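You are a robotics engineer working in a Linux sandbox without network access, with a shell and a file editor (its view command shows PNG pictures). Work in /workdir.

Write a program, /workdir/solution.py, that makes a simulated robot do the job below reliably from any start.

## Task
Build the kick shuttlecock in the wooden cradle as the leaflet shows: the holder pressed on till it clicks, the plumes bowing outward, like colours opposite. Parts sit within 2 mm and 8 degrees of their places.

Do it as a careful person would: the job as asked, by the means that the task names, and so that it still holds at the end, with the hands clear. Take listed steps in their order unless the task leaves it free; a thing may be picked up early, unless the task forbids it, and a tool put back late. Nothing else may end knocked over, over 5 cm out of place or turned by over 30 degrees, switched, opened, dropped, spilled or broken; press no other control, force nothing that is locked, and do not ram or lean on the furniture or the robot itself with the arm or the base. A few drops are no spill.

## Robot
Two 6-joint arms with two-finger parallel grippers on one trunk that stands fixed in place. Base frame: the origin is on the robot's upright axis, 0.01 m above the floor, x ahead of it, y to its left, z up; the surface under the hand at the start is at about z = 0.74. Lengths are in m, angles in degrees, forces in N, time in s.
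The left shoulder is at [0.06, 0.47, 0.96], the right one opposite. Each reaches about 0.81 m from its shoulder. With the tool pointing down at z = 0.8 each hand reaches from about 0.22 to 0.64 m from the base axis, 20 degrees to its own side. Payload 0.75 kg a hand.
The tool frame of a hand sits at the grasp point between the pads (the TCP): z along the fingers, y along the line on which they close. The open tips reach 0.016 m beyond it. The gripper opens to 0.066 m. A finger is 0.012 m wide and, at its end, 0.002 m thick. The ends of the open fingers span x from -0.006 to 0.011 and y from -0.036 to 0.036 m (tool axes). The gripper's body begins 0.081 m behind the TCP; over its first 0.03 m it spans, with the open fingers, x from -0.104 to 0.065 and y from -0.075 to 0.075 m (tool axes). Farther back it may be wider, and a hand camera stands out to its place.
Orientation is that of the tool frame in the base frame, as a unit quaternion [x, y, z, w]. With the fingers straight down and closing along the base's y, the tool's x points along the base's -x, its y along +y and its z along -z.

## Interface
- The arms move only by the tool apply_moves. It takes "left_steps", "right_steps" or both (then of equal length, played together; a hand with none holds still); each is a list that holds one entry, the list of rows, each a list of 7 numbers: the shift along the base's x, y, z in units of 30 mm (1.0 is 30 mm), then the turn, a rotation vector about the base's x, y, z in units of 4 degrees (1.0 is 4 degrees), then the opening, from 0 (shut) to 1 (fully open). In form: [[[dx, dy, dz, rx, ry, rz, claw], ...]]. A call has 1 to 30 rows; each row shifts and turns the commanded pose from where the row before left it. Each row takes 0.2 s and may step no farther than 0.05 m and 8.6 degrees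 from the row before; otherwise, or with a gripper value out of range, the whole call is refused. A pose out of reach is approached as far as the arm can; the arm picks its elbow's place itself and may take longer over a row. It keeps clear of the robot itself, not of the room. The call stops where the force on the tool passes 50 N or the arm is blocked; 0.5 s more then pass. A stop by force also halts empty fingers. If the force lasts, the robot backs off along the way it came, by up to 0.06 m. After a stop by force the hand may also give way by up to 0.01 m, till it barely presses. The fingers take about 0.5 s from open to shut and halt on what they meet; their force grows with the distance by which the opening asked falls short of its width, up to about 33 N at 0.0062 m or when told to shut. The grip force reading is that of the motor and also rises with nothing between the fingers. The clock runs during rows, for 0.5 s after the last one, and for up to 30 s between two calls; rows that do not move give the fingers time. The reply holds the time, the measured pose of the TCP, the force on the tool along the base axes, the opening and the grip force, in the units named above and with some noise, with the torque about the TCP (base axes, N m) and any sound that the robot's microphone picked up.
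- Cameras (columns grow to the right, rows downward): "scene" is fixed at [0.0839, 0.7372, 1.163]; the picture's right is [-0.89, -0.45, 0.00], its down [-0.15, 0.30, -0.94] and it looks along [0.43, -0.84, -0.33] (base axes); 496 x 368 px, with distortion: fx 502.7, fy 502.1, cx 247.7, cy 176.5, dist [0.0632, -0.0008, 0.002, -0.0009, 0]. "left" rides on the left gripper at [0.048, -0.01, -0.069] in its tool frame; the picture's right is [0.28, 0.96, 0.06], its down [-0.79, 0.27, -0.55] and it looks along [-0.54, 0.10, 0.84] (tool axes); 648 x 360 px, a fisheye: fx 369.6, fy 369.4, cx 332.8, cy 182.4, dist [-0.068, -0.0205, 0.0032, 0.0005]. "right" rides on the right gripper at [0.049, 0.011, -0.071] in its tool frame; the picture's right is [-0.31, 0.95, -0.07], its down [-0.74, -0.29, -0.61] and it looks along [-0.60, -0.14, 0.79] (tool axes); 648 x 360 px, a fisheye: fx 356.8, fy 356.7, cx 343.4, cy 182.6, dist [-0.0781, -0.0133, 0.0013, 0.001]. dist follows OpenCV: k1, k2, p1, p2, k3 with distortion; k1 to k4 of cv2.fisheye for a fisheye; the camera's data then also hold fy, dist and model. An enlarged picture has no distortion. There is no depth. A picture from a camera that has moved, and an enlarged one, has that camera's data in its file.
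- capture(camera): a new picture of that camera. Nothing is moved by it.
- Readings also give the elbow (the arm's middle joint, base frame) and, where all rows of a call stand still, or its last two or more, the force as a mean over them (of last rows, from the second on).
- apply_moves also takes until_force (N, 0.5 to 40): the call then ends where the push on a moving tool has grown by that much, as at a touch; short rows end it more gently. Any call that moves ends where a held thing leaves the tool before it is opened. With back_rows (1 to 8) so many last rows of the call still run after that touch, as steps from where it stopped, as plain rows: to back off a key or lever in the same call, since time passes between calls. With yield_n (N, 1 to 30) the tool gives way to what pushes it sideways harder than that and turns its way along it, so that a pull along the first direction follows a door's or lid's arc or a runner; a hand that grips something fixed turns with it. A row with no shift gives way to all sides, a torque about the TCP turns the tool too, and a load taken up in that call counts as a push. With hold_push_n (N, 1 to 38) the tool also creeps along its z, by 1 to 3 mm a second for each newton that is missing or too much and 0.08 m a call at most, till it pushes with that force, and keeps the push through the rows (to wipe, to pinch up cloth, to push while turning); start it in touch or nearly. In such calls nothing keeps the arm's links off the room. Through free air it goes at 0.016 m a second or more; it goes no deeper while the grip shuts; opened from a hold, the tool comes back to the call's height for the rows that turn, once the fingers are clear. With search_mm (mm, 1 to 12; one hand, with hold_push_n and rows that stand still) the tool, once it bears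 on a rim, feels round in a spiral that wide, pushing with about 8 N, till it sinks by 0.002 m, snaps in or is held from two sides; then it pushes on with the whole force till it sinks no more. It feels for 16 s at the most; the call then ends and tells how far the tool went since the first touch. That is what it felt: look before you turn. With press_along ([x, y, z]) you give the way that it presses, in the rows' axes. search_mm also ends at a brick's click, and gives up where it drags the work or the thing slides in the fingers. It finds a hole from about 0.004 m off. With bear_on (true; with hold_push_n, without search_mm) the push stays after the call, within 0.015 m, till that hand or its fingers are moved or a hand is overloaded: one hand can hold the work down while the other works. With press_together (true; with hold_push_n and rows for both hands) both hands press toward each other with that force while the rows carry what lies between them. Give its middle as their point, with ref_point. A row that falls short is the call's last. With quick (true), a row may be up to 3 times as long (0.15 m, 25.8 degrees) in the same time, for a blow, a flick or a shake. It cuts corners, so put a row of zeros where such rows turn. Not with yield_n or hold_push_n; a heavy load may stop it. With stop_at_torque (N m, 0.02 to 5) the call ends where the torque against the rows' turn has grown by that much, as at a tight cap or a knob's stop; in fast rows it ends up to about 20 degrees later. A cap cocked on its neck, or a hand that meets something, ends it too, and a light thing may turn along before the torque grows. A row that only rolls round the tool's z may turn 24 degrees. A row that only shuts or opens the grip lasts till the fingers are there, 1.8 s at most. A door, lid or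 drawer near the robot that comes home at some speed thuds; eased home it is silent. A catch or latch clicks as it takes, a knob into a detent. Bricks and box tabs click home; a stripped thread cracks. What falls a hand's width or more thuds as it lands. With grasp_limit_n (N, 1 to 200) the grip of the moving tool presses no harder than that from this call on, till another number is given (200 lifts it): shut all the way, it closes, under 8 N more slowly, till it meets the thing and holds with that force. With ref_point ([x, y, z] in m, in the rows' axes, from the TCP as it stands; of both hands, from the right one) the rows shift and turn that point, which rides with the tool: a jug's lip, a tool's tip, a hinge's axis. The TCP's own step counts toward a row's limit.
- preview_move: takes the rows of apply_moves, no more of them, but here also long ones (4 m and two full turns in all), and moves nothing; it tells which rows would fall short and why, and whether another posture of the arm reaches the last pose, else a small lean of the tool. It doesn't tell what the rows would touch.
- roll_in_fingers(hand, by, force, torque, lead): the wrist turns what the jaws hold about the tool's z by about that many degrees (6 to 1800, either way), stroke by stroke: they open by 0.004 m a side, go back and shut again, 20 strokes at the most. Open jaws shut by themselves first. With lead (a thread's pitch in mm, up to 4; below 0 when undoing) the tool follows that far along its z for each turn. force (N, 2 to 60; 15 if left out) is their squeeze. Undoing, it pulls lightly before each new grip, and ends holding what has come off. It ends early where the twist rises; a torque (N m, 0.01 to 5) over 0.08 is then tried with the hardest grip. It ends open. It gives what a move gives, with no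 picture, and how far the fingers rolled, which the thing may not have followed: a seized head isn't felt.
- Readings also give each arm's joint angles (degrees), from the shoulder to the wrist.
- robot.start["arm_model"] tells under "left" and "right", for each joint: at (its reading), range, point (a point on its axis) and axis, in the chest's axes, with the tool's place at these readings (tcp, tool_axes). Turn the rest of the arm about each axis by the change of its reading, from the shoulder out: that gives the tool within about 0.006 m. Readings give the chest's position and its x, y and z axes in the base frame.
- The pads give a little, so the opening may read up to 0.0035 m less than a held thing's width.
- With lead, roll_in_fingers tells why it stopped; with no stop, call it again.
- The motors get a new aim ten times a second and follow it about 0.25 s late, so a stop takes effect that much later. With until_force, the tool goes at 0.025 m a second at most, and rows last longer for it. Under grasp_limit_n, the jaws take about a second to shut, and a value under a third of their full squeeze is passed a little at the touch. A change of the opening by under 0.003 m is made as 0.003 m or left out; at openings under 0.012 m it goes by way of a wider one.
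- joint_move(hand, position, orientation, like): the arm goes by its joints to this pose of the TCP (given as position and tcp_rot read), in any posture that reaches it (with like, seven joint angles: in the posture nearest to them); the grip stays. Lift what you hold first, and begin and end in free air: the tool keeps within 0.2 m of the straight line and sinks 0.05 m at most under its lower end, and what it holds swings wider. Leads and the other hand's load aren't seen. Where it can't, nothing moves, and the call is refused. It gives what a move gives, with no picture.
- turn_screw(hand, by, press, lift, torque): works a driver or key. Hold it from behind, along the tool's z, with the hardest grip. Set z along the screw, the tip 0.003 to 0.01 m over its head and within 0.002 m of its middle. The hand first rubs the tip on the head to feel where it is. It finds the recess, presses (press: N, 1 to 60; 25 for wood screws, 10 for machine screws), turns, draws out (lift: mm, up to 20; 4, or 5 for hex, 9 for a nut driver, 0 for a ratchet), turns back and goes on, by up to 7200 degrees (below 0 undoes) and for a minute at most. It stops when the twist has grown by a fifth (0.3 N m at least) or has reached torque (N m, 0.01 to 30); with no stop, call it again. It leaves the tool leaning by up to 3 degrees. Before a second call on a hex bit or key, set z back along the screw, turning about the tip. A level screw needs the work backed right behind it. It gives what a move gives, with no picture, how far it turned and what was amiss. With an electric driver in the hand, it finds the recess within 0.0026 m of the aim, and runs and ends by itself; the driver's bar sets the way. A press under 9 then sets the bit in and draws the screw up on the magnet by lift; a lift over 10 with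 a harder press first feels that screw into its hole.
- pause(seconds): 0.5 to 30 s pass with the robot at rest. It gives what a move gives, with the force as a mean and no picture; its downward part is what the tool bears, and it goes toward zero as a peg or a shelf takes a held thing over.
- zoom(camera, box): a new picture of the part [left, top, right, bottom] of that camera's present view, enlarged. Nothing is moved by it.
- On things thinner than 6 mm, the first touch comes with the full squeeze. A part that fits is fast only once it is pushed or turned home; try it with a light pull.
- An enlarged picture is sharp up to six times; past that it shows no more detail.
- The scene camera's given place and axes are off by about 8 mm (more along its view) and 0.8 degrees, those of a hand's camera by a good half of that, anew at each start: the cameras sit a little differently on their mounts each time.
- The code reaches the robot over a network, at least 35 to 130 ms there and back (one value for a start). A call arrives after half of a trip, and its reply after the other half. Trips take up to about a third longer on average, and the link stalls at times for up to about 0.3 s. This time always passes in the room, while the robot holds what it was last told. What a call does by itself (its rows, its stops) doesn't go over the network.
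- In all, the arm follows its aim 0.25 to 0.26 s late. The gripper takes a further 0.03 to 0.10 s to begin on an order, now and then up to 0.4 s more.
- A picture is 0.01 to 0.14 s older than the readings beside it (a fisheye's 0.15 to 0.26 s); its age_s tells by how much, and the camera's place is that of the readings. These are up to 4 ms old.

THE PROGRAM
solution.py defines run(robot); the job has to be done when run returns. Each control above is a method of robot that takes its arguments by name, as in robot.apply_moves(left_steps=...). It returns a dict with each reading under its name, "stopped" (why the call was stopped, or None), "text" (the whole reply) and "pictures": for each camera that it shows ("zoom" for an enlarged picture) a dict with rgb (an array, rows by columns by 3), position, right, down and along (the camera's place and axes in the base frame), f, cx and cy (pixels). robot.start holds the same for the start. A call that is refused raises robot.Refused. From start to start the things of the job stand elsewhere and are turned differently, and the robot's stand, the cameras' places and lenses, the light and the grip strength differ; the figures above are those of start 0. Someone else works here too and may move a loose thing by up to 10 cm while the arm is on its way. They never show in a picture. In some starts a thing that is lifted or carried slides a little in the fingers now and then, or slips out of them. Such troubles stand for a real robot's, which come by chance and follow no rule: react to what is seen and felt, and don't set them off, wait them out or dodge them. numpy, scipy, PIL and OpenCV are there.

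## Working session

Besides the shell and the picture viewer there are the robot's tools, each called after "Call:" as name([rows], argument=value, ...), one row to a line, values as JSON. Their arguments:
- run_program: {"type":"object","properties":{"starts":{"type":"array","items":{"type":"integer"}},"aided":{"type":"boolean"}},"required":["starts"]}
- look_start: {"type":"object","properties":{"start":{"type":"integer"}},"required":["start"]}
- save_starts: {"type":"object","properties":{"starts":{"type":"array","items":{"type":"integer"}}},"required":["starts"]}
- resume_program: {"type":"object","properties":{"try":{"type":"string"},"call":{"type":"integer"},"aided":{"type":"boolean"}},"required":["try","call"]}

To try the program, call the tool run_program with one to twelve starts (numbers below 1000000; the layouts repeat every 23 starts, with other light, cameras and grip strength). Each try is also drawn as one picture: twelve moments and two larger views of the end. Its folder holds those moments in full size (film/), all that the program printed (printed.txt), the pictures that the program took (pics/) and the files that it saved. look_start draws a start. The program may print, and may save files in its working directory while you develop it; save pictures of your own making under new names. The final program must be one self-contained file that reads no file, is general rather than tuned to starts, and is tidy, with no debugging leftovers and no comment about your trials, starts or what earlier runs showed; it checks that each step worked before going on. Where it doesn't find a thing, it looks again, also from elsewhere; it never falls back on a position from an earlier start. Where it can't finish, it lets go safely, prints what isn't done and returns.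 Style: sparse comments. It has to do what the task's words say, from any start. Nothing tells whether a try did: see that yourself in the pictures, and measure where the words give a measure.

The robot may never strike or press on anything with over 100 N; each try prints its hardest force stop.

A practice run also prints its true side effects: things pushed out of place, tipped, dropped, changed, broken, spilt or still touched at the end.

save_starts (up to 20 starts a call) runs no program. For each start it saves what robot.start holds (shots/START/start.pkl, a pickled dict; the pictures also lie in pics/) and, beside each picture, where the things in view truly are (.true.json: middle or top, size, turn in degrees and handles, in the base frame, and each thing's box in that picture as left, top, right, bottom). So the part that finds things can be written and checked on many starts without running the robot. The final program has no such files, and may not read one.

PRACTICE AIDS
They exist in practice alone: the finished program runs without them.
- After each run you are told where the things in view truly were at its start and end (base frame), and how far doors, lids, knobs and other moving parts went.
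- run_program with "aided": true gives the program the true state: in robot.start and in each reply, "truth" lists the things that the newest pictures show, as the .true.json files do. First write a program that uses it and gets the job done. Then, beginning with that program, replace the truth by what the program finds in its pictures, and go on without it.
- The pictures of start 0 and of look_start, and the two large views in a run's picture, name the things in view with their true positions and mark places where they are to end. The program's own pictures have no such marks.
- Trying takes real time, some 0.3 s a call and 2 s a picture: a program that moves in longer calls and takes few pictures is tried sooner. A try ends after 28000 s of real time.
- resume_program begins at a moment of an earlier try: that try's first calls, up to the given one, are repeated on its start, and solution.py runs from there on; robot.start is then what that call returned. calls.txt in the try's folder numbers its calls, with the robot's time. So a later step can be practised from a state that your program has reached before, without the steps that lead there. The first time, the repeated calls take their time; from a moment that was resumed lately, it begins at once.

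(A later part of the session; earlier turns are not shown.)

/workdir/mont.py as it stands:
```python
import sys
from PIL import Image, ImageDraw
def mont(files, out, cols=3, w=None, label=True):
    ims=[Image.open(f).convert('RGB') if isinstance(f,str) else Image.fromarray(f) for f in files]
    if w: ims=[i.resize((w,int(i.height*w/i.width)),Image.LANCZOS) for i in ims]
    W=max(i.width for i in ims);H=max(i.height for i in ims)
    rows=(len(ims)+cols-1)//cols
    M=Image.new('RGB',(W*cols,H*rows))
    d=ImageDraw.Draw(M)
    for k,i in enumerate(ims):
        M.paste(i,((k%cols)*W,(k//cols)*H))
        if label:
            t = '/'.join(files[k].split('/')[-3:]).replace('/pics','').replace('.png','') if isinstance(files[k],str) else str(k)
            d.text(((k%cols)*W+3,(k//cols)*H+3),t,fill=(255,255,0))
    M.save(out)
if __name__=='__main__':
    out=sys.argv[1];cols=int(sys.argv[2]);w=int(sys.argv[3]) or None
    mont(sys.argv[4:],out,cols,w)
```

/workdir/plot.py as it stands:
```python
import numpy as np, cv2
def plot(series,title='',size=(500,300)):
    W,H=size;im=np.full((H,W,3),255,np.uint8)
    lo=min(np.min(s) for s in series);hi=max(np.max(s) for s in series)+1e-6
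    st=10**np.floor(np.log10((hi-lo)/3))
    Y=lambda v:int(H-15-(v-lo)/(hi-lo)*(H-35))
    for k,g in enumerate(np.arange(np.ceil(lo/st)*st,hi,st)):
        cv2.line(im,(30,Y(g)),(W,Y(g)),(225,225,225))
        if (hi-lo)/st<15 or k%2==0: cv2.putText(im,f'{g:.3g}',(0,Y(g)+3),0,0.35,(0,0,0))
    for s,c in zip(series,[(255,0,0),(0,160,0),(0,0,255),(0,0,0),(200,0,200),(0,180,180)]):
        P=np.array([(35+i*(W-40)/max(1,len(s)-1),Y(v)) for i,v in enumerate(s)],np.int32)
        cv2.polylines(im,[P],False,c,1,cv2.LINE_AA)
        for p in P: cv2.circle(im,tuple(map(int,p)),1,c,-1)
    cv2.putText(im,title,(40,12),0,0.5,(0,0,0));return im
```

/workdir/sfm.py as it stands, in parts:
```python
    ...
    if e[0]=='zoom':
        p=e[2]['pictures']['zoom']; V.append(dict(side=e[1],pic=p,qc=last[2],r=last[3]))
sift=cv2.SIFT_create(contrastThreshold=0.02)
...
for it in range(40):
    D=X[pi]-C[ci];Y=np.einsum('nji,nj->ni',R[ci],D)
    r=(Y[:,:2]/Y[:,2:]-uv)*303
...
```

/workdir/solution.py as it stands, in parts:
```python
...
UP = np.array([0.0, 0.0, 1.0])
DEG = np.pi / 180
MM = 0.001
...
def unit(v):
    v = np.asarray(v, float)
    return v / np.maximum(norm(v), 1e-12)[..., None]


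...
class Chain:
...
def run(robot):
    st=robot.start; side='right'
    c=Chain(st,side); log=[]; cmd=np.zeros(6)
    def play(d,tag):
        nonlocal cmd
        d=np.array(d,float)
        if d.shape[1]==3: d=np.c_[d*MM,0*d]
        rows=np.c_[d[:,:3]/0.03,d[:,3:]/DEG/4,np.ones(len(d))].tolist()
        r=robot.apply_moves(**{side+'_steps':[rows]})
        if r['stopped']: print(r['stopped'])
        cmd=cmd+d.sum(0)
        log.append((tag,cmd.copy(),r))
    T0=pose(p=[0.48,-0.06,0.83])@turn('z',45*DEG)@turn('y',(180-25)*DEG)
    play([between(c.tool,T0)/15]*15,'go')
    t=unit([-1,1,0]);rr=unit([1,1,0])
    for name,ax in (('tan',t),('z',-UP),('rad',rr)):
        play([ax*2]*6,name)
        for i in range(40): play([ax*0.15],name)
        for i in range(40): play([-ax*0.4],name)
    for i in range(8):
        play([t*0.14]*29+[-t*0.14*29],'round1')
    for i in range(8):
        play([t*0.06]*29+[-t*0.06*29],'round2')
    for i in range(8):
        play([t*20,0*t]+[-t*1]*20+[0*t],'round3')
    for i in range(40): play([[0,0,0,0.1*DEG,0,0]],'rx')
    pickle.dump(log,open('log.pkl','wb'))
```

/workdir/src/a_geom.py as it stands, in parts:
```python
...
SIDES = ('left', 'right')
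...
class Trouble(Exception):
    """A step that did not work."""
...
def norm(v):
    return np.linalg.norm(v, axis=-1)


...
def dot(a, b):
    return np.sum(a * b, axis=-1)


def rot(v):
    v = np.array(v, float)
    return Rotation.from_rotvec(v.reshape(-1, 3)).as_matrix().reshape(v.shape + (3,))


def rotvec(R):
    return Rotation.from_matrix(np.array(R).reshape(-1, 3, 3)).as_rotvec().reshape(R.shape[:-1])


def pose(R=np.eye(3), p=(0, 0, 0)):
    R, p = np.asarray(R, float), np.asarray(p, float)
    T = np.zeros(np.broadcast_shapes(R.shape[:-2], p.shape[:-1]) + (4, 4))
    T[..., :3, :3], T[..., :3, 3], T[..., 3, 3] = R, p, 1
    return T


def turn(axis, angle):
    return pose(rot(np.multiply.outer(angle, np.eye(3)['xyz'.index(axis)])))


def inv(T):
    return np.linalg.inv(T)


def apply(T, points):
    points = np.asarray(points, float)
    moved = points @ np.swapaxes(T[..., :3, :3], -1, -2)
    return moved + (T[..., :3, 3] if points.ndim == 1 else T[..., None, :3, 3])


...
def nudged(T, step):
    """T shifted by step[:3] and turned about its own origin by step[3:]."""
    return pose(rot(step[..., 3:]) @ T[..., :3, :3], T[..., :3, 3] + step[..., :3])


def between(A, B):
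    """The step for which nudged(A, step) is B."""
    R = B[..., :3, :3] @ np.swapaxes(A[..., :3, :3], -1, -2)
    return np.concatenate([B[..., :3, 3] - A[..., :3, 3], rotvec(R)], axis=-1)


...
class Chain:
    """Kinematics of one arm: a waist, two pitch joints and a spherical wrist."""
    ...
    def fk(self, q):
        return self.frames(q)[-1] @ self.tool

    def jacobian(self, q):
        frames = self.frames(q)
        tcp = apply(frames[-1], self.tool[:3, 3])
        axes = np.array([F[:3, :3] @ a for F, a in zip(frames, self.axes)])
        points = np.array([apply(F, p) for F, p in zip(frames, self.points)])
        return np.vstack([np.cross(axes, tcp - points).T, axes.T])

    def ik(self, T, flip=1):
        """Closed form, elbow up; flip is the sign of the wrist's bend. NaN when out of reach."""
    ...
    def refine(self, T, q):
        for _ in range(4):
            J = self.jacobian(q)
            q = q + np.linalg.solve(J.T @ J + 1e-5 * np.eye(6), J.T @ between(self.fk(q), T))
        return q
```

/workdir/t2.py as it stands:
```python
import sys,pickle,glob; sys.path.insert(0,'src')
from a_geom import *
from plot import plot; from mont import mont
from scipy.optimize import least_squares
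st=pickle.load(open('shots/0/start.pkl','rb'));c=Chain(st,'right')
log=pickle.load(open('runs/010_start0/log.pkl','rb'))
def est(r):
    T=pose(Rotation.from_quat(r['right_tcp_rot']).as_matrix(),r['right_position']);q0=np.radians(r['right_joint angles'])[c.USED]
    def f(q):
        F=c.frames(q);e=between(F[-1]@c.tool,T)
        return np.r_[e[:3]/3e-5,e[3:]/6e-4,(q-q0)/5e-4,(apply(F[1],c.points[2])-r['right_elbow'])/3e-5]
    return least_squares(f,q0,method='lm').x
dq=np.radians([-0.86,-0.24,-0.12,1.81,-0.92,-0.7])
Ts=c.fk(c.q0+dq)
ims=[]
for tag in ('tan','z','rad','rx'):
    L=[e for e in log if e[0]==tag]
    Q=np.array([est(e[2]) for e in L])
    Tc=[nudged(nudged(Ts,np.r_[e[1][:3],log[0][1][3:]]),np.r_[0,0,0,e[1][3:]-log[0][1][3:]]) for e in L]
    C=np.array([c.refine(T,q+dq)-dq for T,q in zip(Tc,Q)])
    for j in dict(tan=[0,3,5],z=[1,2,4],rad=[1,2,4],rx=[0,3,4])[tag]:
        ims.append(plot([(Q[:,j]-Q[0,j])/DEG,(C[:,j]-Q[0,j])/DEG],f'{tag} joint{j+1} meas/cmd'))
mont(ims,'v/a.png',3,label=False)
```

View /workdir/v/a.png

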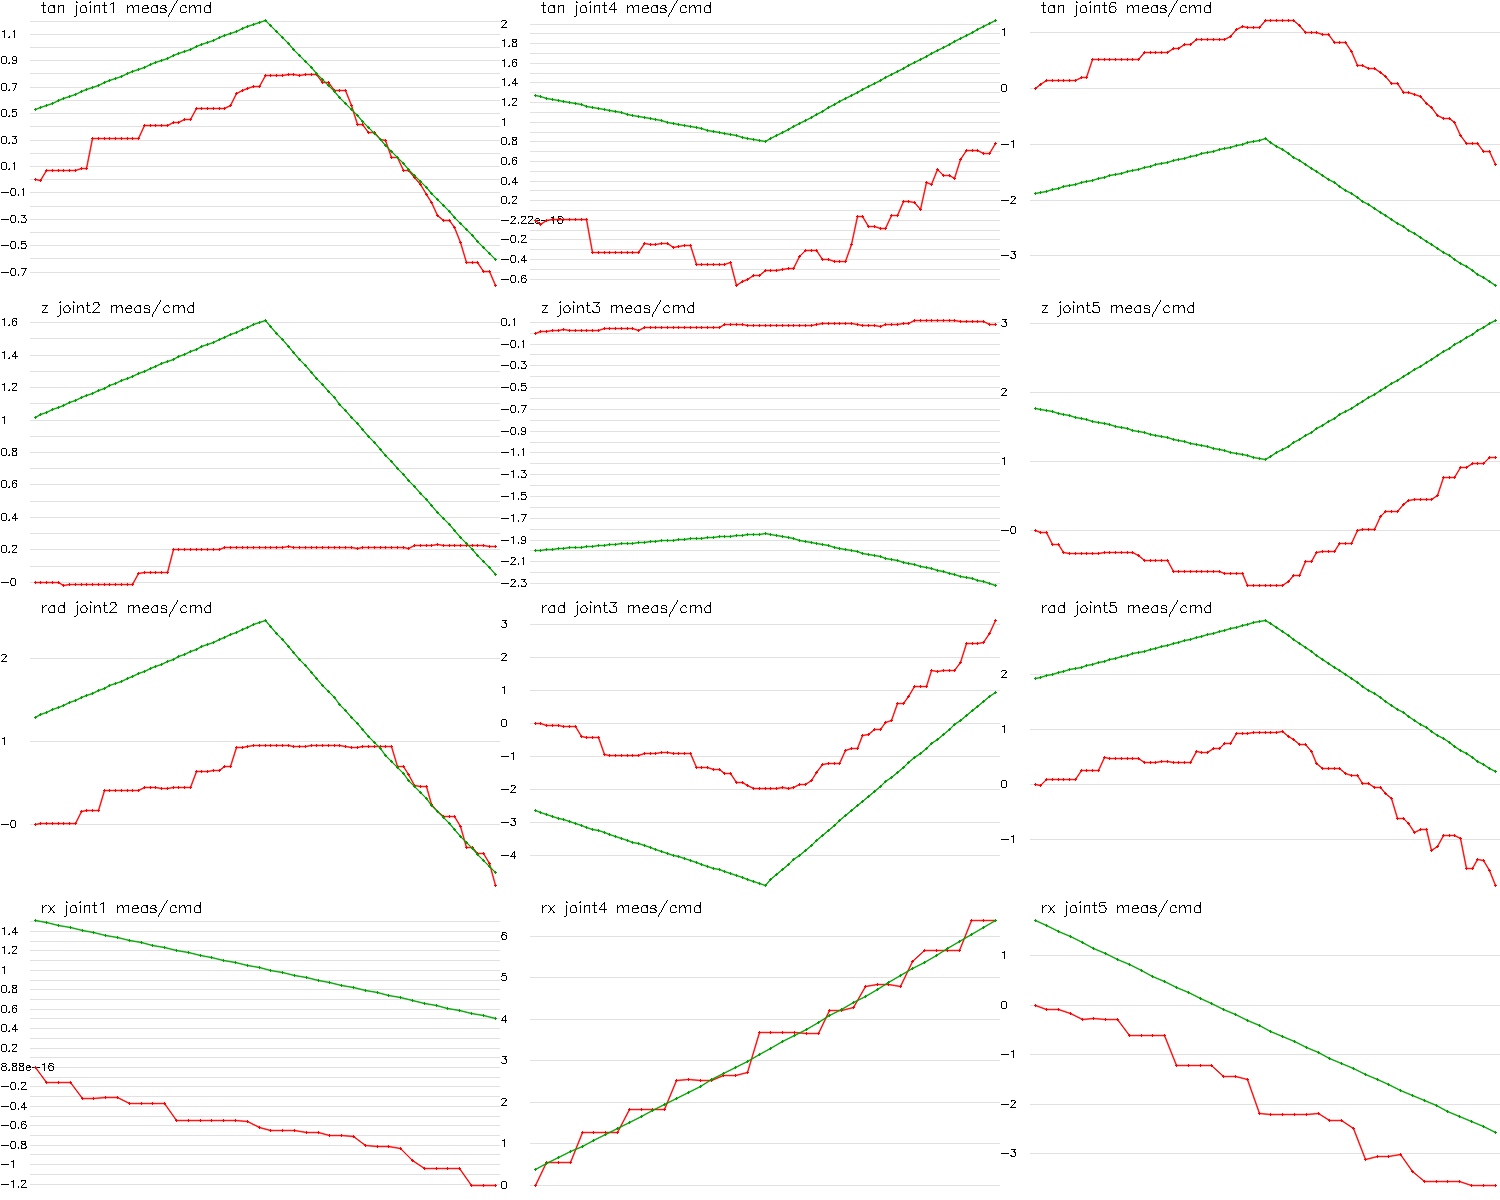

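```bash
cd /workdir && python - <<'EOF'
s=open('solution.py').read()
i=s.index("    for name,ax in (('tan'");j=s.index("    pickle.dump")
s=s[:i]+'''    t=np.array([-1.,1,0]);z=T0[:3,2]
    play([t*2]*6,'x')
    for i in range(15): play([0*t],'zero')
    for i in range(20): play([-t,t],'w1')
    for i in range(30): play([-2*t,2.1*t],'w2ramp')
    for i in range(30): play([0.1*t]+[0*t]*4,'wait')
    for i in range(30): play([np.r_[0.1*t*MM,z*1*DEG],np.r_[0,0,0,-z*1*DEG]],'roll')
    for i in range(30): play([0.1*t],'plain')
    play([-2*t],'x')
    for i in range(30): play([(2+0.1*i)*t,-(2+0.1*i)*t],'pulse')
    play([-UP*3]*8,'x')
    for i in range(30): play([-UP*0.2],'z')
    for i in range(30): play([UP*2,-UP*2.2],'zw')
'''+s[j:]
open('solution.py','w').write(s)
s=open('t2.py').read()
s=s.replace("open('runs/010_start0/log.pkl'","open(sorted(glob.glob('runs/*/log.pkl'))[-1]")
s=s[:s.index("for tag in")]+'''
B=np.array([unit([1,1,0]),unit([-1,1,0]),UP])
for tag in ('zero','w1','w2ramp','wait','roll','plain','pulse','z','zw'):
    L=[e for e in log if e[0]==tag]
    P=np.array([e[2]['right_position'] for e in L])@B.T/MM;P-=P[0]
    C=np.array([e[1][:3] for e in L])@B.T/MM;C-=C[0]
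    Q=np.array([est(e[2]) for e in L]);Q-=Q[0]
    ims.append(plot(list(P.T)+[C.sum(1),Q[:,0]*590,Q[:,3]*120],tag+' rad/tan/z/cmd/j1/j4'))
mont(ims,'v/a.png',3,label=False)
'''
open('t2.py','w').write(s)
EOF
```

```text
(no output)
```

Call:
run_program(starts=[0], aided=true)

```text
start 0: the program ran to its end; ended at 261 s after 249 calls; force stops 0; side effects: none; picture: runs/011_start0/film.png
truly, at the start (base frame, m): rubber foot middle [0.358, -0.084, 0.753], turned -109.0 degrees; steel washer middle [0.487, 0.064, 0.758], turned -73.0 degrees; red disc middle [0.418, 0.065, 0.759], turned 81.0 degrees; yellow disc middle [0.556, 0.064, 0.759], turned -72.0 degrees; pink plume middle [0.586, -0.059, 0.743], turned 7.0 degrees; green plume middle [0.415, 0.192, 0.743], turned 28.0 degrees; pink plume middle [0.646, -0.075, 0.743], turned -14.0 degrees; green plume middle [0.669, -0.19, 0.743], turned 123.0 degrees; feather holder middle [0.274, -0.198, 0.753], turned 111.0 degrees; peg board middle [0.493, 0.065, 0.752], turned -90.0 degrees; feather block middle [0.504, -0.173, 0.751], turned -110.0 degrees; tension disc middle [0.533, 0.152, 0.76], turned 95.0 degrees; tension disc middle [0.527, 0.215, 0.76], turned 95.0 degrees; tension buffer middle [0.602, 0.159, 0.754], turned 95.0 degrees; brass pillar middle [0.596, 0.222, 0.762], turned 95.0 degrees; parts board middle [0.604, 0.191, 0.753], turned -85.0 degrees
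truly, at the end (base frame, m): rubber foot middle [0.358, -0.084, 0.753], turned -109.0 degrees; steel washer middle [0.487, 0.064, 0.758], turned -73.0 degrees; red disc middle [0.418, 0.065, 0.759], turned 81.0 degrees; yellow disc middle [0.556, 0.064, 0.759], turned -72.0 degrees; pink plume middle [0.586, -0.059, 0.743], turned 7.0 degrees; green plume middle [0.415, 0.192, 0.743], turned 28.0 degrees; pink plume middle [0.646, -0.075, 0.743], turned -14.0 degrees; green plume middle [0.669, -0.19, 0.743], turned 123.0 degrees; feather holder middle [0.274, -0.198, 0.753], turned 111.0 degrees; peg board middle [0.493, 0.065, 0.752], turned -90.0 degrees; feather block middle [0.504, -0.173, 0.751], turned -110.0 degrees; tension disc middle [0.533, 0.152, 0.76], turned 95.0 degrees; tension buffer middle [0.602, 0.159, 0.754], turned 95.0 degrees; tension disc middle [0.527, 0.215, 0.76], turned 95.0 degrees; parts board middle [0.604, 0.191, 0.753], turned -85.0 degrees; brass pillar middle [0.596, 0.222, 0.762], turned 95.0 degrees
```

```bash
cd /workdir && python t2.py
```

```text
(no output)
```

View /workdir/v/a.png

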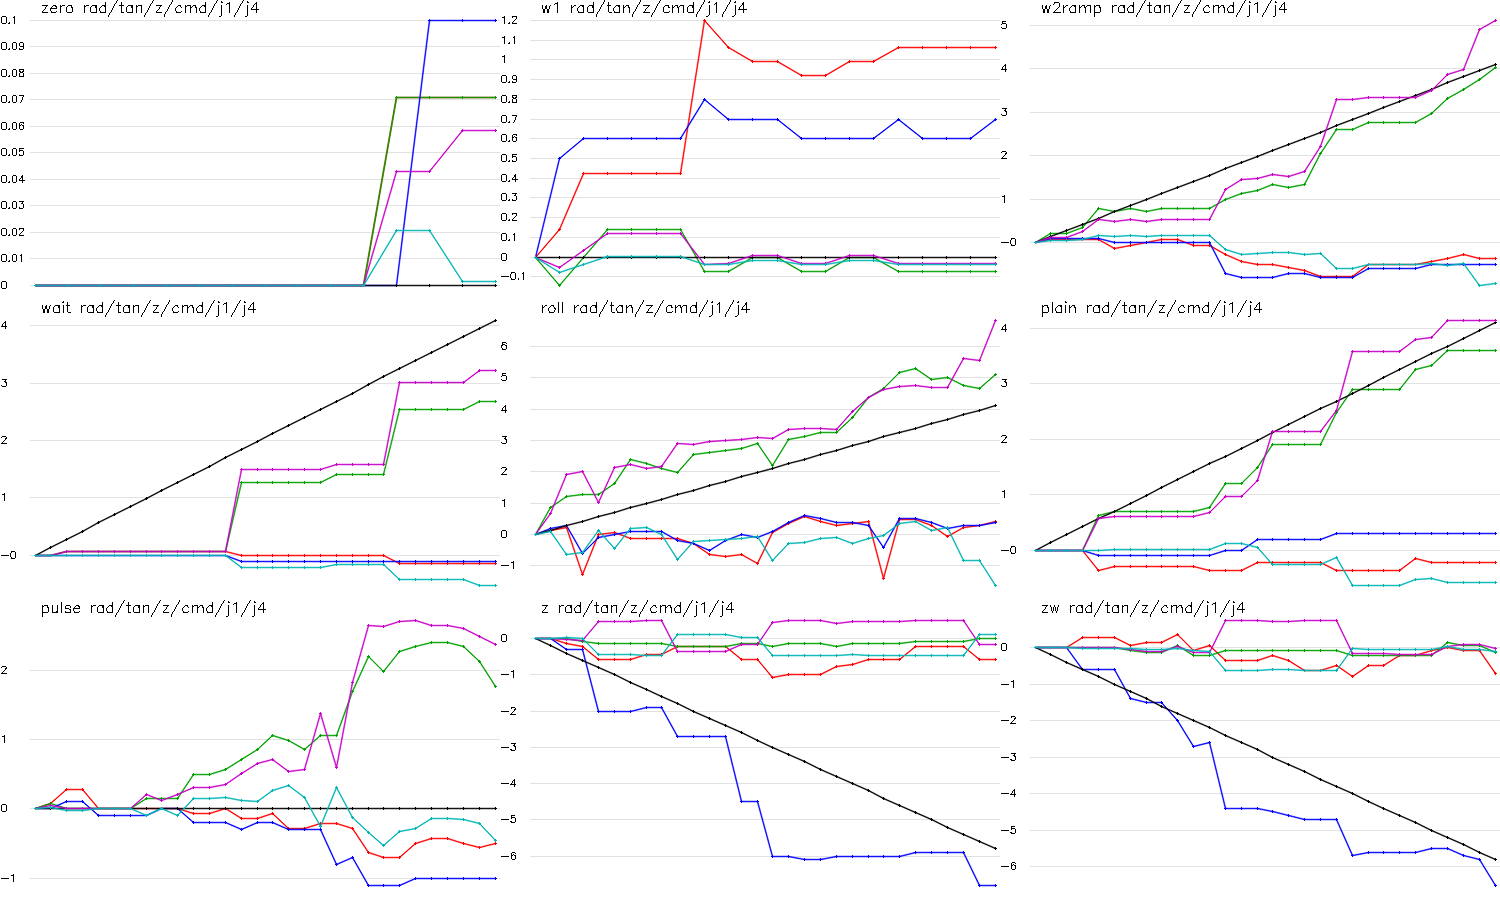

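```bash
cd /workdir
cat > src/b_arm.py <<'EOF'


# ---------------------------------------------------------------- arms and their cameras

OPEN = 0.066


class View:
    """An undistorted picture; T is the camera's pose (x right, y down, z along the view)."""

    def __init__(self, picture, arm, reading):
        self.rgb, self.f = picture['rgb'], picture['f']
        self.centre = np.array([picture['cx'], picture['cy']])
        self.size = np.array(self.rgb.shape[1::-1])
        self.side, self.reading, self.gap = arm.side, reading, arm.gap
        self.T = arm.camera_at(reading)

    def project(self, points):
        local = (np.asarray(points) - self.T[:3, 3]) @ self.T[:3, :3]
        return self.f * local[..., :2] / np.maximum(local[..., 2:], 1e-4) + self.centre

    def ray(self, uv):
        xy = (np.asarray(uv) - self.centre) / self.f
        return unit(np.concatenate([xy, np.ones_like(xy[..., :1])], axis=-1)) @ self.T[:3, :3].T


class Arm:
    """One arm: its calibration, its last readings and the pose it was last told."""

    def __init__(self, robot, side):
        self.robot, self.side = robot, side
        self.chain = Chain(robot.start, side)
        self.lens = robot.start['pictures'][side]
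        self.given_mount = inv(self.chain.tool) @ self.picture_pose(self.lens)
        self.error = np.zeros(12)
        self.sent = np.eye(4)
        self.opening = OPEN
        self.read(robot.start)

    @staticmethod
    def picture_pose(picture):
        axes = np.transpose([picture['right'], picture['down'], picture['along']])
        return pose(rot(rotvec(axes)), picture['position'])

    def read(self, reply):
        T = pose(Rotation.from_quat(reply[self.side + '_tcp_rot']).as_matrix(), reply[self.side + '_position'])
        q = np.radians(reply[self.side + '_joint angles'])[Chain.USED]
        weight = np.repeat([12.0, 1.0], 3)
        J = self.chain.jacobian(q) * weight[:, None]
        self.reading = q + np.linalg.solve(J.T @ J + np.eye(6), J.T @ (weight * between(self.chain.fk(q), T)))
        self.gap = reply[self.side + '_finger_gap']
        self.force = np.array(reply[self.side + '_contact_force'])

    @property
    def q(self):
        return self.reading + self.error[:6]

    @property
    def T(self):
        return self.chain.fk(self.q)

    @property
    def mount(self):
        return nudged(self.given_mount, self.error[6:])

    @property
    def command(self):
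        first = self.chain.fk(self.chain.q0 + self.error[:6])
        return pose(self.sent[:3, :3] @ first[:3, :3], first[:3, 3] + self.sent[:3, 3])

    def camera_at(self, reading, change=np.zeros(12)):
        error = self.error + change
        return self.chain.fk(reading + error[..., :6]) @ nudged(self.given_mount, error[..., 6:])

    def play(self, poses, **options):
        """Sends the commanded pose through these poses, one row each."""
        for first in range(0, len(poses), 30):
            rows = []
            for T in poses[first:first + 30]:
                step = between(self.command, T)
                step = np.r_[step[:3].round(4), (step[3:] / DEG).round(1) * DEG]
                self.sent = nudged(self.sent, step)
                rows.append(np.r_[step[:3] / 0.03, step[3:] / (4 * DEG), self.opening / OPEN].tolist())
            reply = self.robot.apply_moves(**{self.side + '_steps': [rows]}, **options)
            self.read(reply)
            if reply['stopped']:
                raise Trouble(f'the {self.side} arm was stopped: {reply["stopped"]}')
        return reply

    def follow(self, path, pace=1.0):
        """Goes through these joint positions; pace is the share of the longest row."""
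        path = [self.chain.refine(self.command, self.q)] + list(path)
        fine = self.chain.fk(np.concatenate([np.linspace(a, b, 200) for a, b in zip(path, path[1:])]))
        steps = between(fine[:-1], fine[1:])
        length = np.r_[0, np.cumsum(np.maximum(norm(steps[:, :3]) / 0.04, norm(steps[:, 3:]) / (6.5 * DEG)))]
        marks = np.linspace(0, length[-1], int(length[-1] / pace) + 2)[1:-1]
        self.play(list(fine[np.searchsorted(length, marks)]) + [fine[-1]] * 3)

    def zoom(self, direction, half_angle):
        """Enlarged picture round a direction given in the camera's axes."""
        lens = self.lens
        theta = np.arccos(unit(direction)[2])
        radius = theta * (1 + np.polyval(np.r_[lens['dist'][::-1], 0], theta ** 2))
        middle = unit(direction[:2]) * radius * lens['f'] + [lens['cx'], lens['cy']]
        size = lens['rgb'].shape[1::-1]
        half = max(half_angle * lens['f'], 30)
        middle = np.clip(middle, 0, size)
        box = np.r_[np.clip(middle - half, 0, size), np.clip(middle + half, 0, size)]
        picture = self.robot.zoom(camera=self.side, box=[int(round(x)) for x in box])['pictures']['zoom']
        reading = self.chain.refine(self.picture_pose(picture) @ inv(self.given_mount), self.reading)
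        return View(picture, self, reading)

    def look(self, point, radius):
        local = apply(inv(self.T @ self.mount), point)
        return self.zoom(local, np.arctan(radius / norm(local)))


# ---------------------------------------------------------------- self-calibration

def skew(v):
    return np.cross(np.eye(3), v[..., None, :])


def nearest_point(origins, rays):
    across = np.eye(3) - rays[:, :, None] * rays[:, None, :]
    return np.linalg.solve(across.sum(0) + 1e-9 * np.eye(3), np.einsum('nij,nj->i', across, origins))


def feature_tracks(views):
    """Lists of (view number, pixel) that show one and the same point of the room."""
    sift, matcher = cv2.SIFT_create(1500, contrastThreshold=0.02), cv2.BFMatcher()
    greys = [cv2.cvtColor(v.rgb, cv2.COLOR_RGB2GRAY) for v in views]
    features = []
    for view, grey in zip(views, greys):
        brightest = np.percentile([g for v, g in zip(views, greys) if v.side == view.side], 80, axis=0)
        room = cv2.erode(np.uint8(brightest > 0.55 * np.median(brightest)), np.ones((15, 15)))
        keys, codes = sift.detectAndCompute(grey, room)
        keep = [i for i, k in enumerate(keys) if k.size < 12]
        codes = codes[keep]
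        features.append((np.array([keys[i].pt for i in keep]) - 0.25, np.sqrt(codes / codes.sum(1, keepdims=True))))
    parent = {}

    def root(node):
        while parent.setdefault(node, node) != node:
            node = parent[node]
        return node

    for i, (uv_i, codes_i) in enumerate(features):
        for j, (uv_j, codes_j) in enumerate(features[:i]):
            pairs = np.array([(a.queryIdx, a.trainIdx) for a, b in matcher.knnMatch(codes_i, codes_j, k=2)
                              if a.distance < 0.75 * b.distance])
            if len(pairs) < 16:
                continue
            a = (uv_i[pairs[:, 0]] - views[i].centre) / views[i].f
            b = (uv_j[pairs[:, 1]] - views[j].centre) / views[j].f
            _, good = cv2.findEssentialMat(a, b, np.eye(3), cv2.RANSAC, 0.999, 1 / views[i].f)
            if good is not None and good.sum() >= 14:
                for m, n in pairs[good.ravel() > 0]:
                    parent[root((i, m))] = root((j, n))
    tracks = {}
    for node in list(parent):
        tracks.setdefault(root(node), []).append((node[0], features[node[0]][0][node[1]]))
    return [t for t in tracks.values() if len({i for i, _ in t}) == len(t) >= 3]


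def calibrate(arms, views):
    """Bundle adjustment for the joints' zero errors and the cameras' true mounts."""
    points, seen = [], []
    for track in feature_tracks(views):
        origins = np.array([views[i].T[:3, 3] for i, _ in track])
        rays = np.array([views[i].ray(uv) for i, uv in track])
        point = nearest_point(origins, rays)
        if dot(unit(point - origins), rays).min() > np.cos(0.12) and 0.1 < norm(point - origins).min() < 1.2:
            seen += [(i, len(points), *((uv - views[i].centre) / views[i].f)) for i, uv in track]
            points.append(point)
    if len(points) < 60:
        raise Trouble('too few features in the pictures to calibrate the arms')
    points, seen = np.array(points), np.array(seen)
    cam, pt, xy = seen[:, 0].astype(int), seen[:, 1].astype(int), seen[:, 2:]
    gain = np.array([v.f for v in views])[cam] / 0.3
    poses, n = np.array([v.T for v in views]), len(views)
    tie = np.repeat([1 / (0.2 * MM), 1 / (0.04 * DEG)], 3)
    prior = np.tile(1 / np.r_[np.array([1, 1, 1, 2.5, 2.5, 4]) * DEG, [5 * MM] * 3, [0.6 * DEG] * 3], 2)
    for step in range(30):
        R, offset = poses[cam, :3, :3], points[pt] - poses[cam, :3, 3]
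        local = np.einsum('nji,nj->ni', R, offset)
        miss = (local[:, :2] / local[:, 2:] - xy) * gain[:, None]
        weight = 1 / np.hypot(1, norm(miss) / max(1.5, 60 * 0.75 ** step))
        P = np.concatenate([np.tile(np.eye(2), (len(cam), 1, 1)), -(local[:, :2] / local[:, 2:])[..., None]], axis=2)
        P = P @ np.swapaxes(R, 1, 2) * (gain * weight / local[:, 2])[:, None, None]
        columns = np.c_[24 + 6 * cam[:, None] + np.arange(6), 24 + 6 * n + 3 * pt[:, None] + np.arange(3)]
        J = sparse.csr_matrix((np.concatenate([-P, P @ skew(offset), P], axis=2).ravel(),
                               (np.repeat(np.arange(2 * len(cam)), 9), np.repeat(columns, 2, axis=0).ravel())))
        K = np.diag(np.r_[prior, np.tile(tie, n)])
        off = [prior * np.concatenate([arms[side].error for side in SIDES])]
        for i, view in enumerate(views):
            arm, first = arms[view.side], 12 * SIDES.index(view.side)
            model = arm.camera_at(view.reading)
            slope = between(model, arm.camera_at(view.reading, 1e-6 * np.eye(12))).T / 1e-6
            K[24 + 6 * i:30 + 6 * i, first:first + 12] = -tie[:, None] * slope
            off.append(tie * between(model, poses[i]))
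        H = J.T @ J + sparse.block_diag([K.T @ K, sparse.identity(points.size) * 10])
        g = J.T @ (miss * weight[:, None]).ravel() + np.r_[K.T @ np.concatenate(off), np.zeros(points.size)]
        change = -spsolve(H.tocsc(), g)
        for k, side in enumerate(SIDES):
            arms[side].error = arms[side].error + change[12 * k:12 * k + 12]
        poses = nudged(poses, change[24:24 + 6 * n].reshape(n, 6))
        points = points + change[24 + 6 * n:].reshape(-1, 3)
    for view, T in zip(views, poses):
        view.T = T
    log('calib', len(points), np.bincount(cam), np.median(norm(miss)), np.std(off[1:], axis=0))  # dev
    for side in SIDES:  # dev
        log(side, arms[side].error[:6] / DEG, arms[side].error[6:9] / MM, arms[side].error[9:] / DEG)  # dev
    if np.median(norm(miss)) > 2:
        raise Trouble('the calibration of the arms does not fit the pictures')
    return points[np.bincount(pt, norm(miss) < 2) >= 3]
EOF
cat > src/dev.py <<'EOF'


import pickle, time, io
np.set_printoptions(suppress=True, linewidth=220, precision=2)
_T0 = time.time()
LOGFILE = 'log.txt'
def log(*a):
    if LOGFILE is None:
        print(*a); return
    with open(LOGFILE, 'a') as f:
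        print(f'[{time.time()-_T0:.0f}]', *[round(float(x), 3) if isinstance(x, float) else x for x in a], file=f)
def pack(v):
    d = {k: x for k, x in v.__dict__.items() if not k.startswith('_')}
    d['rgb'] = cv2.imencode('.png', v.rgb)[1]
    return d
def unpack(d):
    v = View.__new__(View); v.__dict__.update(d); v.rgb = cv2.imdecode(d['rgb'], 1)
    return v
EOF
cat src/a_geom.py src/b_arm.py src/dev.py > solution.py; cat >> solution.py <<'EOF'
def aim(arm,point,az,el,dist,roll=0,local=(0,-0.3,1)):
    d=np.array([np.cos(az*DEG)*np.cos(el*DEG),np.sin(az*DEG)*np.cos(el*DEG),-np.sin(el*DEG)])
    m=arm.mount;dl=m[:3,:3]@unit(local)
    def fr(z,y): 
        y=unit(y-z*(y@z));return np.array([np.cross(y,z),y,z]).T
    R=rot(d*roll*DEG)@fr(d,np.array([-np.sin(az*DEG),np.cos(az*DEG),0]))@fr(dl,np.array([0,1.,0])).T
    return pose(R,point-d*dist-R@m[:3,3])
def okq(arm,q):
    return np.all(q>arm.chain.range[:,0]+.1) and np.all(q<arm.chain.range[:,1]-.1) and q[4]>0.25 and q[2]>0.45
def run(robot):
    arms={s:Arm(robot,s) for s in SIDES}
    yc=(arms['left'].T[1,3]+arms['right'].T[1,3])/2
    home={s:arms[s].chain.q0.copy() for s in SIDES}
    park={s:np.radians([0,-10,90,0,90,0]) for s in SIDES}
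    views=[]
    for side,other,sg in (('right','left',1),('left','right',-1)):
        a=arms[side];arms[other].follow([park[other]])
        for (x,y,az,el,dist) in [(.55,0,0,55,.42),(.6,-.15,-20,60,.38),(.62,0,20,70,.36),(.58,.08,70,65,.38),(.45,.05,90,65,.38),(.42,-.12,60,85,.36),(.38,0,10,80,.36),(.55,-.1,-50,65,.36),(.6,0.05,20,40,.36)]:
            T=aim(a,np.array([x,yc+sg*y,.75]),az*sg,el,dist);q=a.chain.ik(T)
            log(side,T[:3,3],q/DEG,okq(a,q))
            if not okq(a,q): continue
            a.follow([q]);views.append(a.zoom(np.array([0,-.1,1]),0.6))
    pts=calibrate(arms,views)
    truth=robot.start['truth'];truth=truth['things'] if isinstance(truth,dict) else truth
    close=[]
    def shots(side,name,p,rad,L):
        a=arms[side]
        for az,el,dist in L:
            T=aim(a,p,az,el,dist);q=a.chain.ik(T)
            low=apply(T,[[x,y,z] for x in(-.1,.07) for y in(-.075,.075) for z in (-.08,)]+[[0,0,.016]])[:,2].min()
            log(name,az,el,q/DEG,okq(a,q),low)
            if not okq(a,q) or low<0.785: continue
            up=lambda q:q-np.radians([0,12,0,0,0,0])
            a.follow([up(a.q),up(q),q]);v=a.look(p,rad);v.name=name;close.append(v)
    th=lambda n,k=0:np.array([t for t in truth if t['name']==n][k]['centre'])
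    shots('left','plume',th('green plume'),0.075,[(-40,89,.2),(-40,30,.22),(20,35,.22),(70,45,.2),(-100,35,.22),(-150,55,.2),(28,25,.24)])
    a=arms['left'];a.follow([a.q-np.radians([0,12,0,0,0,0]),park['left']])
    a=arms['right'];a.follow([home['right']])
    shots('right','cradle',np.array([.475,-.075,.755]),0.065,[(45,89,.2),(45,30,.22),(0,40,.2),(100,40,.2)])
    shots('right','foot',th('rubber foot'),0.025,[(45,89,.17),(45,28,.2),(120,40,.18),(-20,40,.18)])
    shots('right','holder',th('feather holder'),0.02,[(45,89,.17),(45,45,.17),(120,50,.18),(-20,50,.18)])
    a.follow([a.q-np.radians([0,12,0,0,0,0]),home['right']])
    b=arms['left']
    P=np.array([.4,0,.88])
    b.follow([b.chain.ik(aim(b,P+[0,0,.03],-60,15,.25))])
    for yaw,op in ((30,OPEN),(75,OPEN),(120,OPEN),(120,0.03),(120,0.005),(120,0),(75,0),(30,0),(-15,0),(-60,0)):
        a.opening=op
        a.follow([a.chain.ik(pose(p=P)@turn('z',yaw*DEG)@turn('y',np.pi))]);a.play([a.command]*4)
        for name,v in (('hand',b.look(P+[0,0,.08],0.13)),('tips',b.look(P,0.045)),('own',a.look(a.T[:3,3],0.05 if op>0.02 else 0.02))):
            v.name=name;v.tool=a.T;v.toolgap=a.gap;close.append(v)
    pickle.dump(dict(views=[pack(v) for v in views],close=[pack(v) for v in close],pts=pts,err={s:arms[s].error for s in SIDES}),open('log.pkl','wb'))
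EOF
cat > lib.py <<'EOF'
import glob as _g
for _f in sorted(_g.glob('/workdir/src/[a-z]_*.py'))+['/workdir/src/dev.py']:
    exec(compile(open(_f).read(),_f,'exec'))
LOGFILE=None
from mont import mont
import glob,sys,json
EOF
```

```text
(no output)
```

Call:
run_program(starts=[0], aided=true)

```text
start 0: the program ran to its end; ended at 167 s after 104 calls; force stops 0; side effects: none; picture: runs/012_start0/film.png
truly, at the start (base frame, m): rubber foot middle [0.358, -0.084, 0.753], turned -109.0 degrees; steel washer middle [0.487, 0.064, 0.758], turned -73.0 degrees; red disc middle [0.418, 0.065, 0.759], turned 81.0 degrees; yellow disc middle [0.556, 0.064, 0.759], turned -72.0 degrees; pink plume middle [0.586, -0.059, 0.743], turned 7.0 degrees; green plume middle [0.415, 0.192, 0.743], turned 28.0 degrees; pink plume middle [0.646, -0.075, 0.743], turned -14.0 degrees; green plume middle [0.669, -0.19, 0.743], turned 123.0 degrees; feather holder middle [0.274, -0.198, 0.753], turned 111.0 degrees; peg board middle [0.493, 0.065, 0.752], turned -90.0 degrees; feather block middle [0.504, -0.173, 0.751], turned -110.0 degrees; tension disc middle [0.533, 0.152, 0.76], turned 95.0 degrees; tension disc middle [0.527, 0.215, 0.76], turned 95.0 degrees; tension buffer middle [0.602, 0.159, 0.754], turned 95.0 degrees; brass pillar middle [0.596, 0.222, 0.762], turned 95.0 degrees; parts board middle [0.604, 0.191, 0.753], turned -85.0 degrees
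truly, at the end (base frame, m): rubber foot middle [0.358, -0.084, 0.753], turned -109.0 degrees; steel washer middle [0.487, 0.064, 0.758], turned -73.0 degrees; red disc middle [0.418, 0.065, 0.759], turned 81.0 degrees; yellow disc middle [0.556, 0.064, 0.759], turned -72.0 degrees; pink plume middle [0.586, -0.059, 0.743], turned 7.0 degrees; green plume middle [0.415, 0.192, 0.743], turned 28.0 degrees; pink plume middle [0.646, -0.075, 0.743], turned -14.0 degrees; green plume middle [0.669, -0.19, 0.743], turned 123.0 degrees; feather holder middle [0.274, -0.198, 0.753], turned 111.0 degrees; peg board middle [0.493, 0.065, 0.752], turned -90.0 degrees; feather block middle [0.504, -0.173, 0.751], turned -110.0 degrees; tension disc middle [0.533, 0.152, 0.76], turned 95.0 degrees; tension disc middle [0.527, 0.215, 0.76], turned 95.0 degrees; tension buffer middle [0.602, 0.159, 0.754], turned 95.0 degrees; parts board middle [0.604, 0.191, 0.753], turned -85.0 degrees; brass pillar middle [0.596, 0.222, 0.762], turned 95.0 degrees
```

```bash
cd /workdir && cat $(ls -d runs/* | tail -1)/log.txt
```

```text
[1] right [ 0.37 -0.08  1.04] [ 55.32  22.21  64.82 -10.    82.74  54.26] True
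[3] right [ 0.48 -0.18  1.02] [37.2  25.13 63.43 -6.13 84.26 56.12] True
[4] right [ 0.55 -0.1   1.02] [nan nan nan nan nan nan] False
[4] right [ 0.55 -0.09  1.03] [nan nan nan nan nan nan] False
[4] right [ 0.46 -0.12  1.03] [ 39.2   37.94  39.33   5.03 102.27 -50.9 ] True
[7] right [ 0.42 -0.19  1.03] [ 38.49  33.06  49.37  -3.47 113.4  -23.15] True
[9] right [ 0.35 -0.08  1.03] [ 49.25  33.18  48.63   9.35 104.8   40.28] True
[10] right [ 0.48 -0.1   1.01] [nan nan nan nan nan nan] False
[10] right [ 0.42 -0.09  0.94] [ 51.28  18.14  93.07 -17.85  43.51  39.72] True
[14] left [ 0.38 -0.06  1.04] [nan nan nan nan nan nan] False
[14] left [0.48 0.05 1.02] [nan nan nan nan nan nan] False
[14] left [ 0.56 -0.04  1.02] [nan nan nan nan nan nan] False
[14] left [ 0.55 -0.05  1.03] [nan nan nan nan nan nan] False
[14] left [ 0.46 -0.01  1.03] [nan nan nan nan nan nan] False
[14] left [0.43 0.05 1.03] [nan nan nan nan nan nan] False
[14] left [ 0.36 -0.06  1.03] [nan nan nan nan nan nan] False
[14] left [ 0.48 -0.04  1.01] [nan nan nan nan nan nan] False
[14] left [ 0.42 -0.04  0.95] [ 61.6   39.92  56.92 -24.05  58.59  48.98] True
[17] calib 80 [72 32  6 20 54 59  9] 0.469 [0.18 0.14 0.18 0.09 0.31 0.43]
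[17] left [-0.16 -0.32 -0.14  0.3  -1.57  0.94] [ 0.89  1.53 -0.32] [ 0.12 -0.09 -0.04]
[17] right [-0.36  0.34 -0.42  1.87 -0.84 -0.62] [-5.32  1.29  4.6 ] [-0.56 -0.84 -0.04]
[17] plume -40 89 [37.15 41.46 66.07  0.4  88.31 -3.15] True 0.848
[20] plume -40 30 [  32.71    4.77  150.94  161.51   19.57 -168.23] True 0.823
[24] plume 20 35 [ 67.62  21.33 114.95 -50.4   53.22 121.61] True 0.832
[28] plume 70 45 [ 55.74  41.07  73.64 -23.48  82.45 131.75] True 0.832
[30] plume -100 35 [   8.47   26.39  105.74   45.56   60.04 -120.23] True 0.832
[35] plume -150 55 [  27.04   38.54   73.42   14.87   79.56 -127.72] True 0.84
[38] plume 28 25 [ 75.95  31.44 105.2  -51.73  68.07 134.31] True 0.823
[45] cradle 45 89 [nan nan nan nan nan nan] False 0.862
[45] cradle 45 30 [ 39.75  17.22 123.32  75.24   5.7  -80.24] False 0.828
[45] cradle 0 40 [ 57.81  29.52  94.92 -33.88  42.92  78.95] True 0.832
[47] cradle 100 40 [ 25.84  40.82  74.02  31.52  63.1  -89.71] True 0.832
[50] foot 45 89 [49.57 53.73 47.38  3.92 99.42  3.99] True 0.83
[53] foot 45 28 [  55.13   11.48  140.45 -159.98   12.83  167.24] False 0.813
[53] foot 120 40 [  32.91   34.45   89.27   32.68   61.6  -105.82] True 0.817
[56] foot -20 40 [ 71.73  31.32  95.11 -34.32  57.19 110.16] True 0.817
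[60] holder 45 89 [48.25 25.92 99.1   3.51 75.65  1.23] True 0.83
[63] holder 45 45 [ 51.56  -2.53 148.67  -1.89  10.56   6.94] False 0.815
[63] holder 120 50 [  32.31   12.45  121.64   24.22   50.14 -105.33] True 0.827
[65] holder -20 50 [ 71.26   8.7  127.41 -26.27  45.14 108.87] True 0.827
```

```bash
cd /workdir && cat > t3.py <<'EOF'
from lib import *
D=pickle.load(open('runs/012_start0/log.pkl','rb'));C=[unpack(d) for d in D['close']]
mont([v.rgb for v in C if v.name=='plume'][:6],'v/a.png',3,520)
H=[v.rgb for v in C if v.name=='hand'];T=[v.rgb for v in C if v.name=='tips'];O=[v.rgb for v in C if v.name=='own']
mont([H[0],H[2],H[5],H[9],T[0],T[2],T[4],T[7],O[0],O[3],O[4],O[5]],'v/b.png',4,380)
EOF
python t3.py
```

```text
(no output)
```

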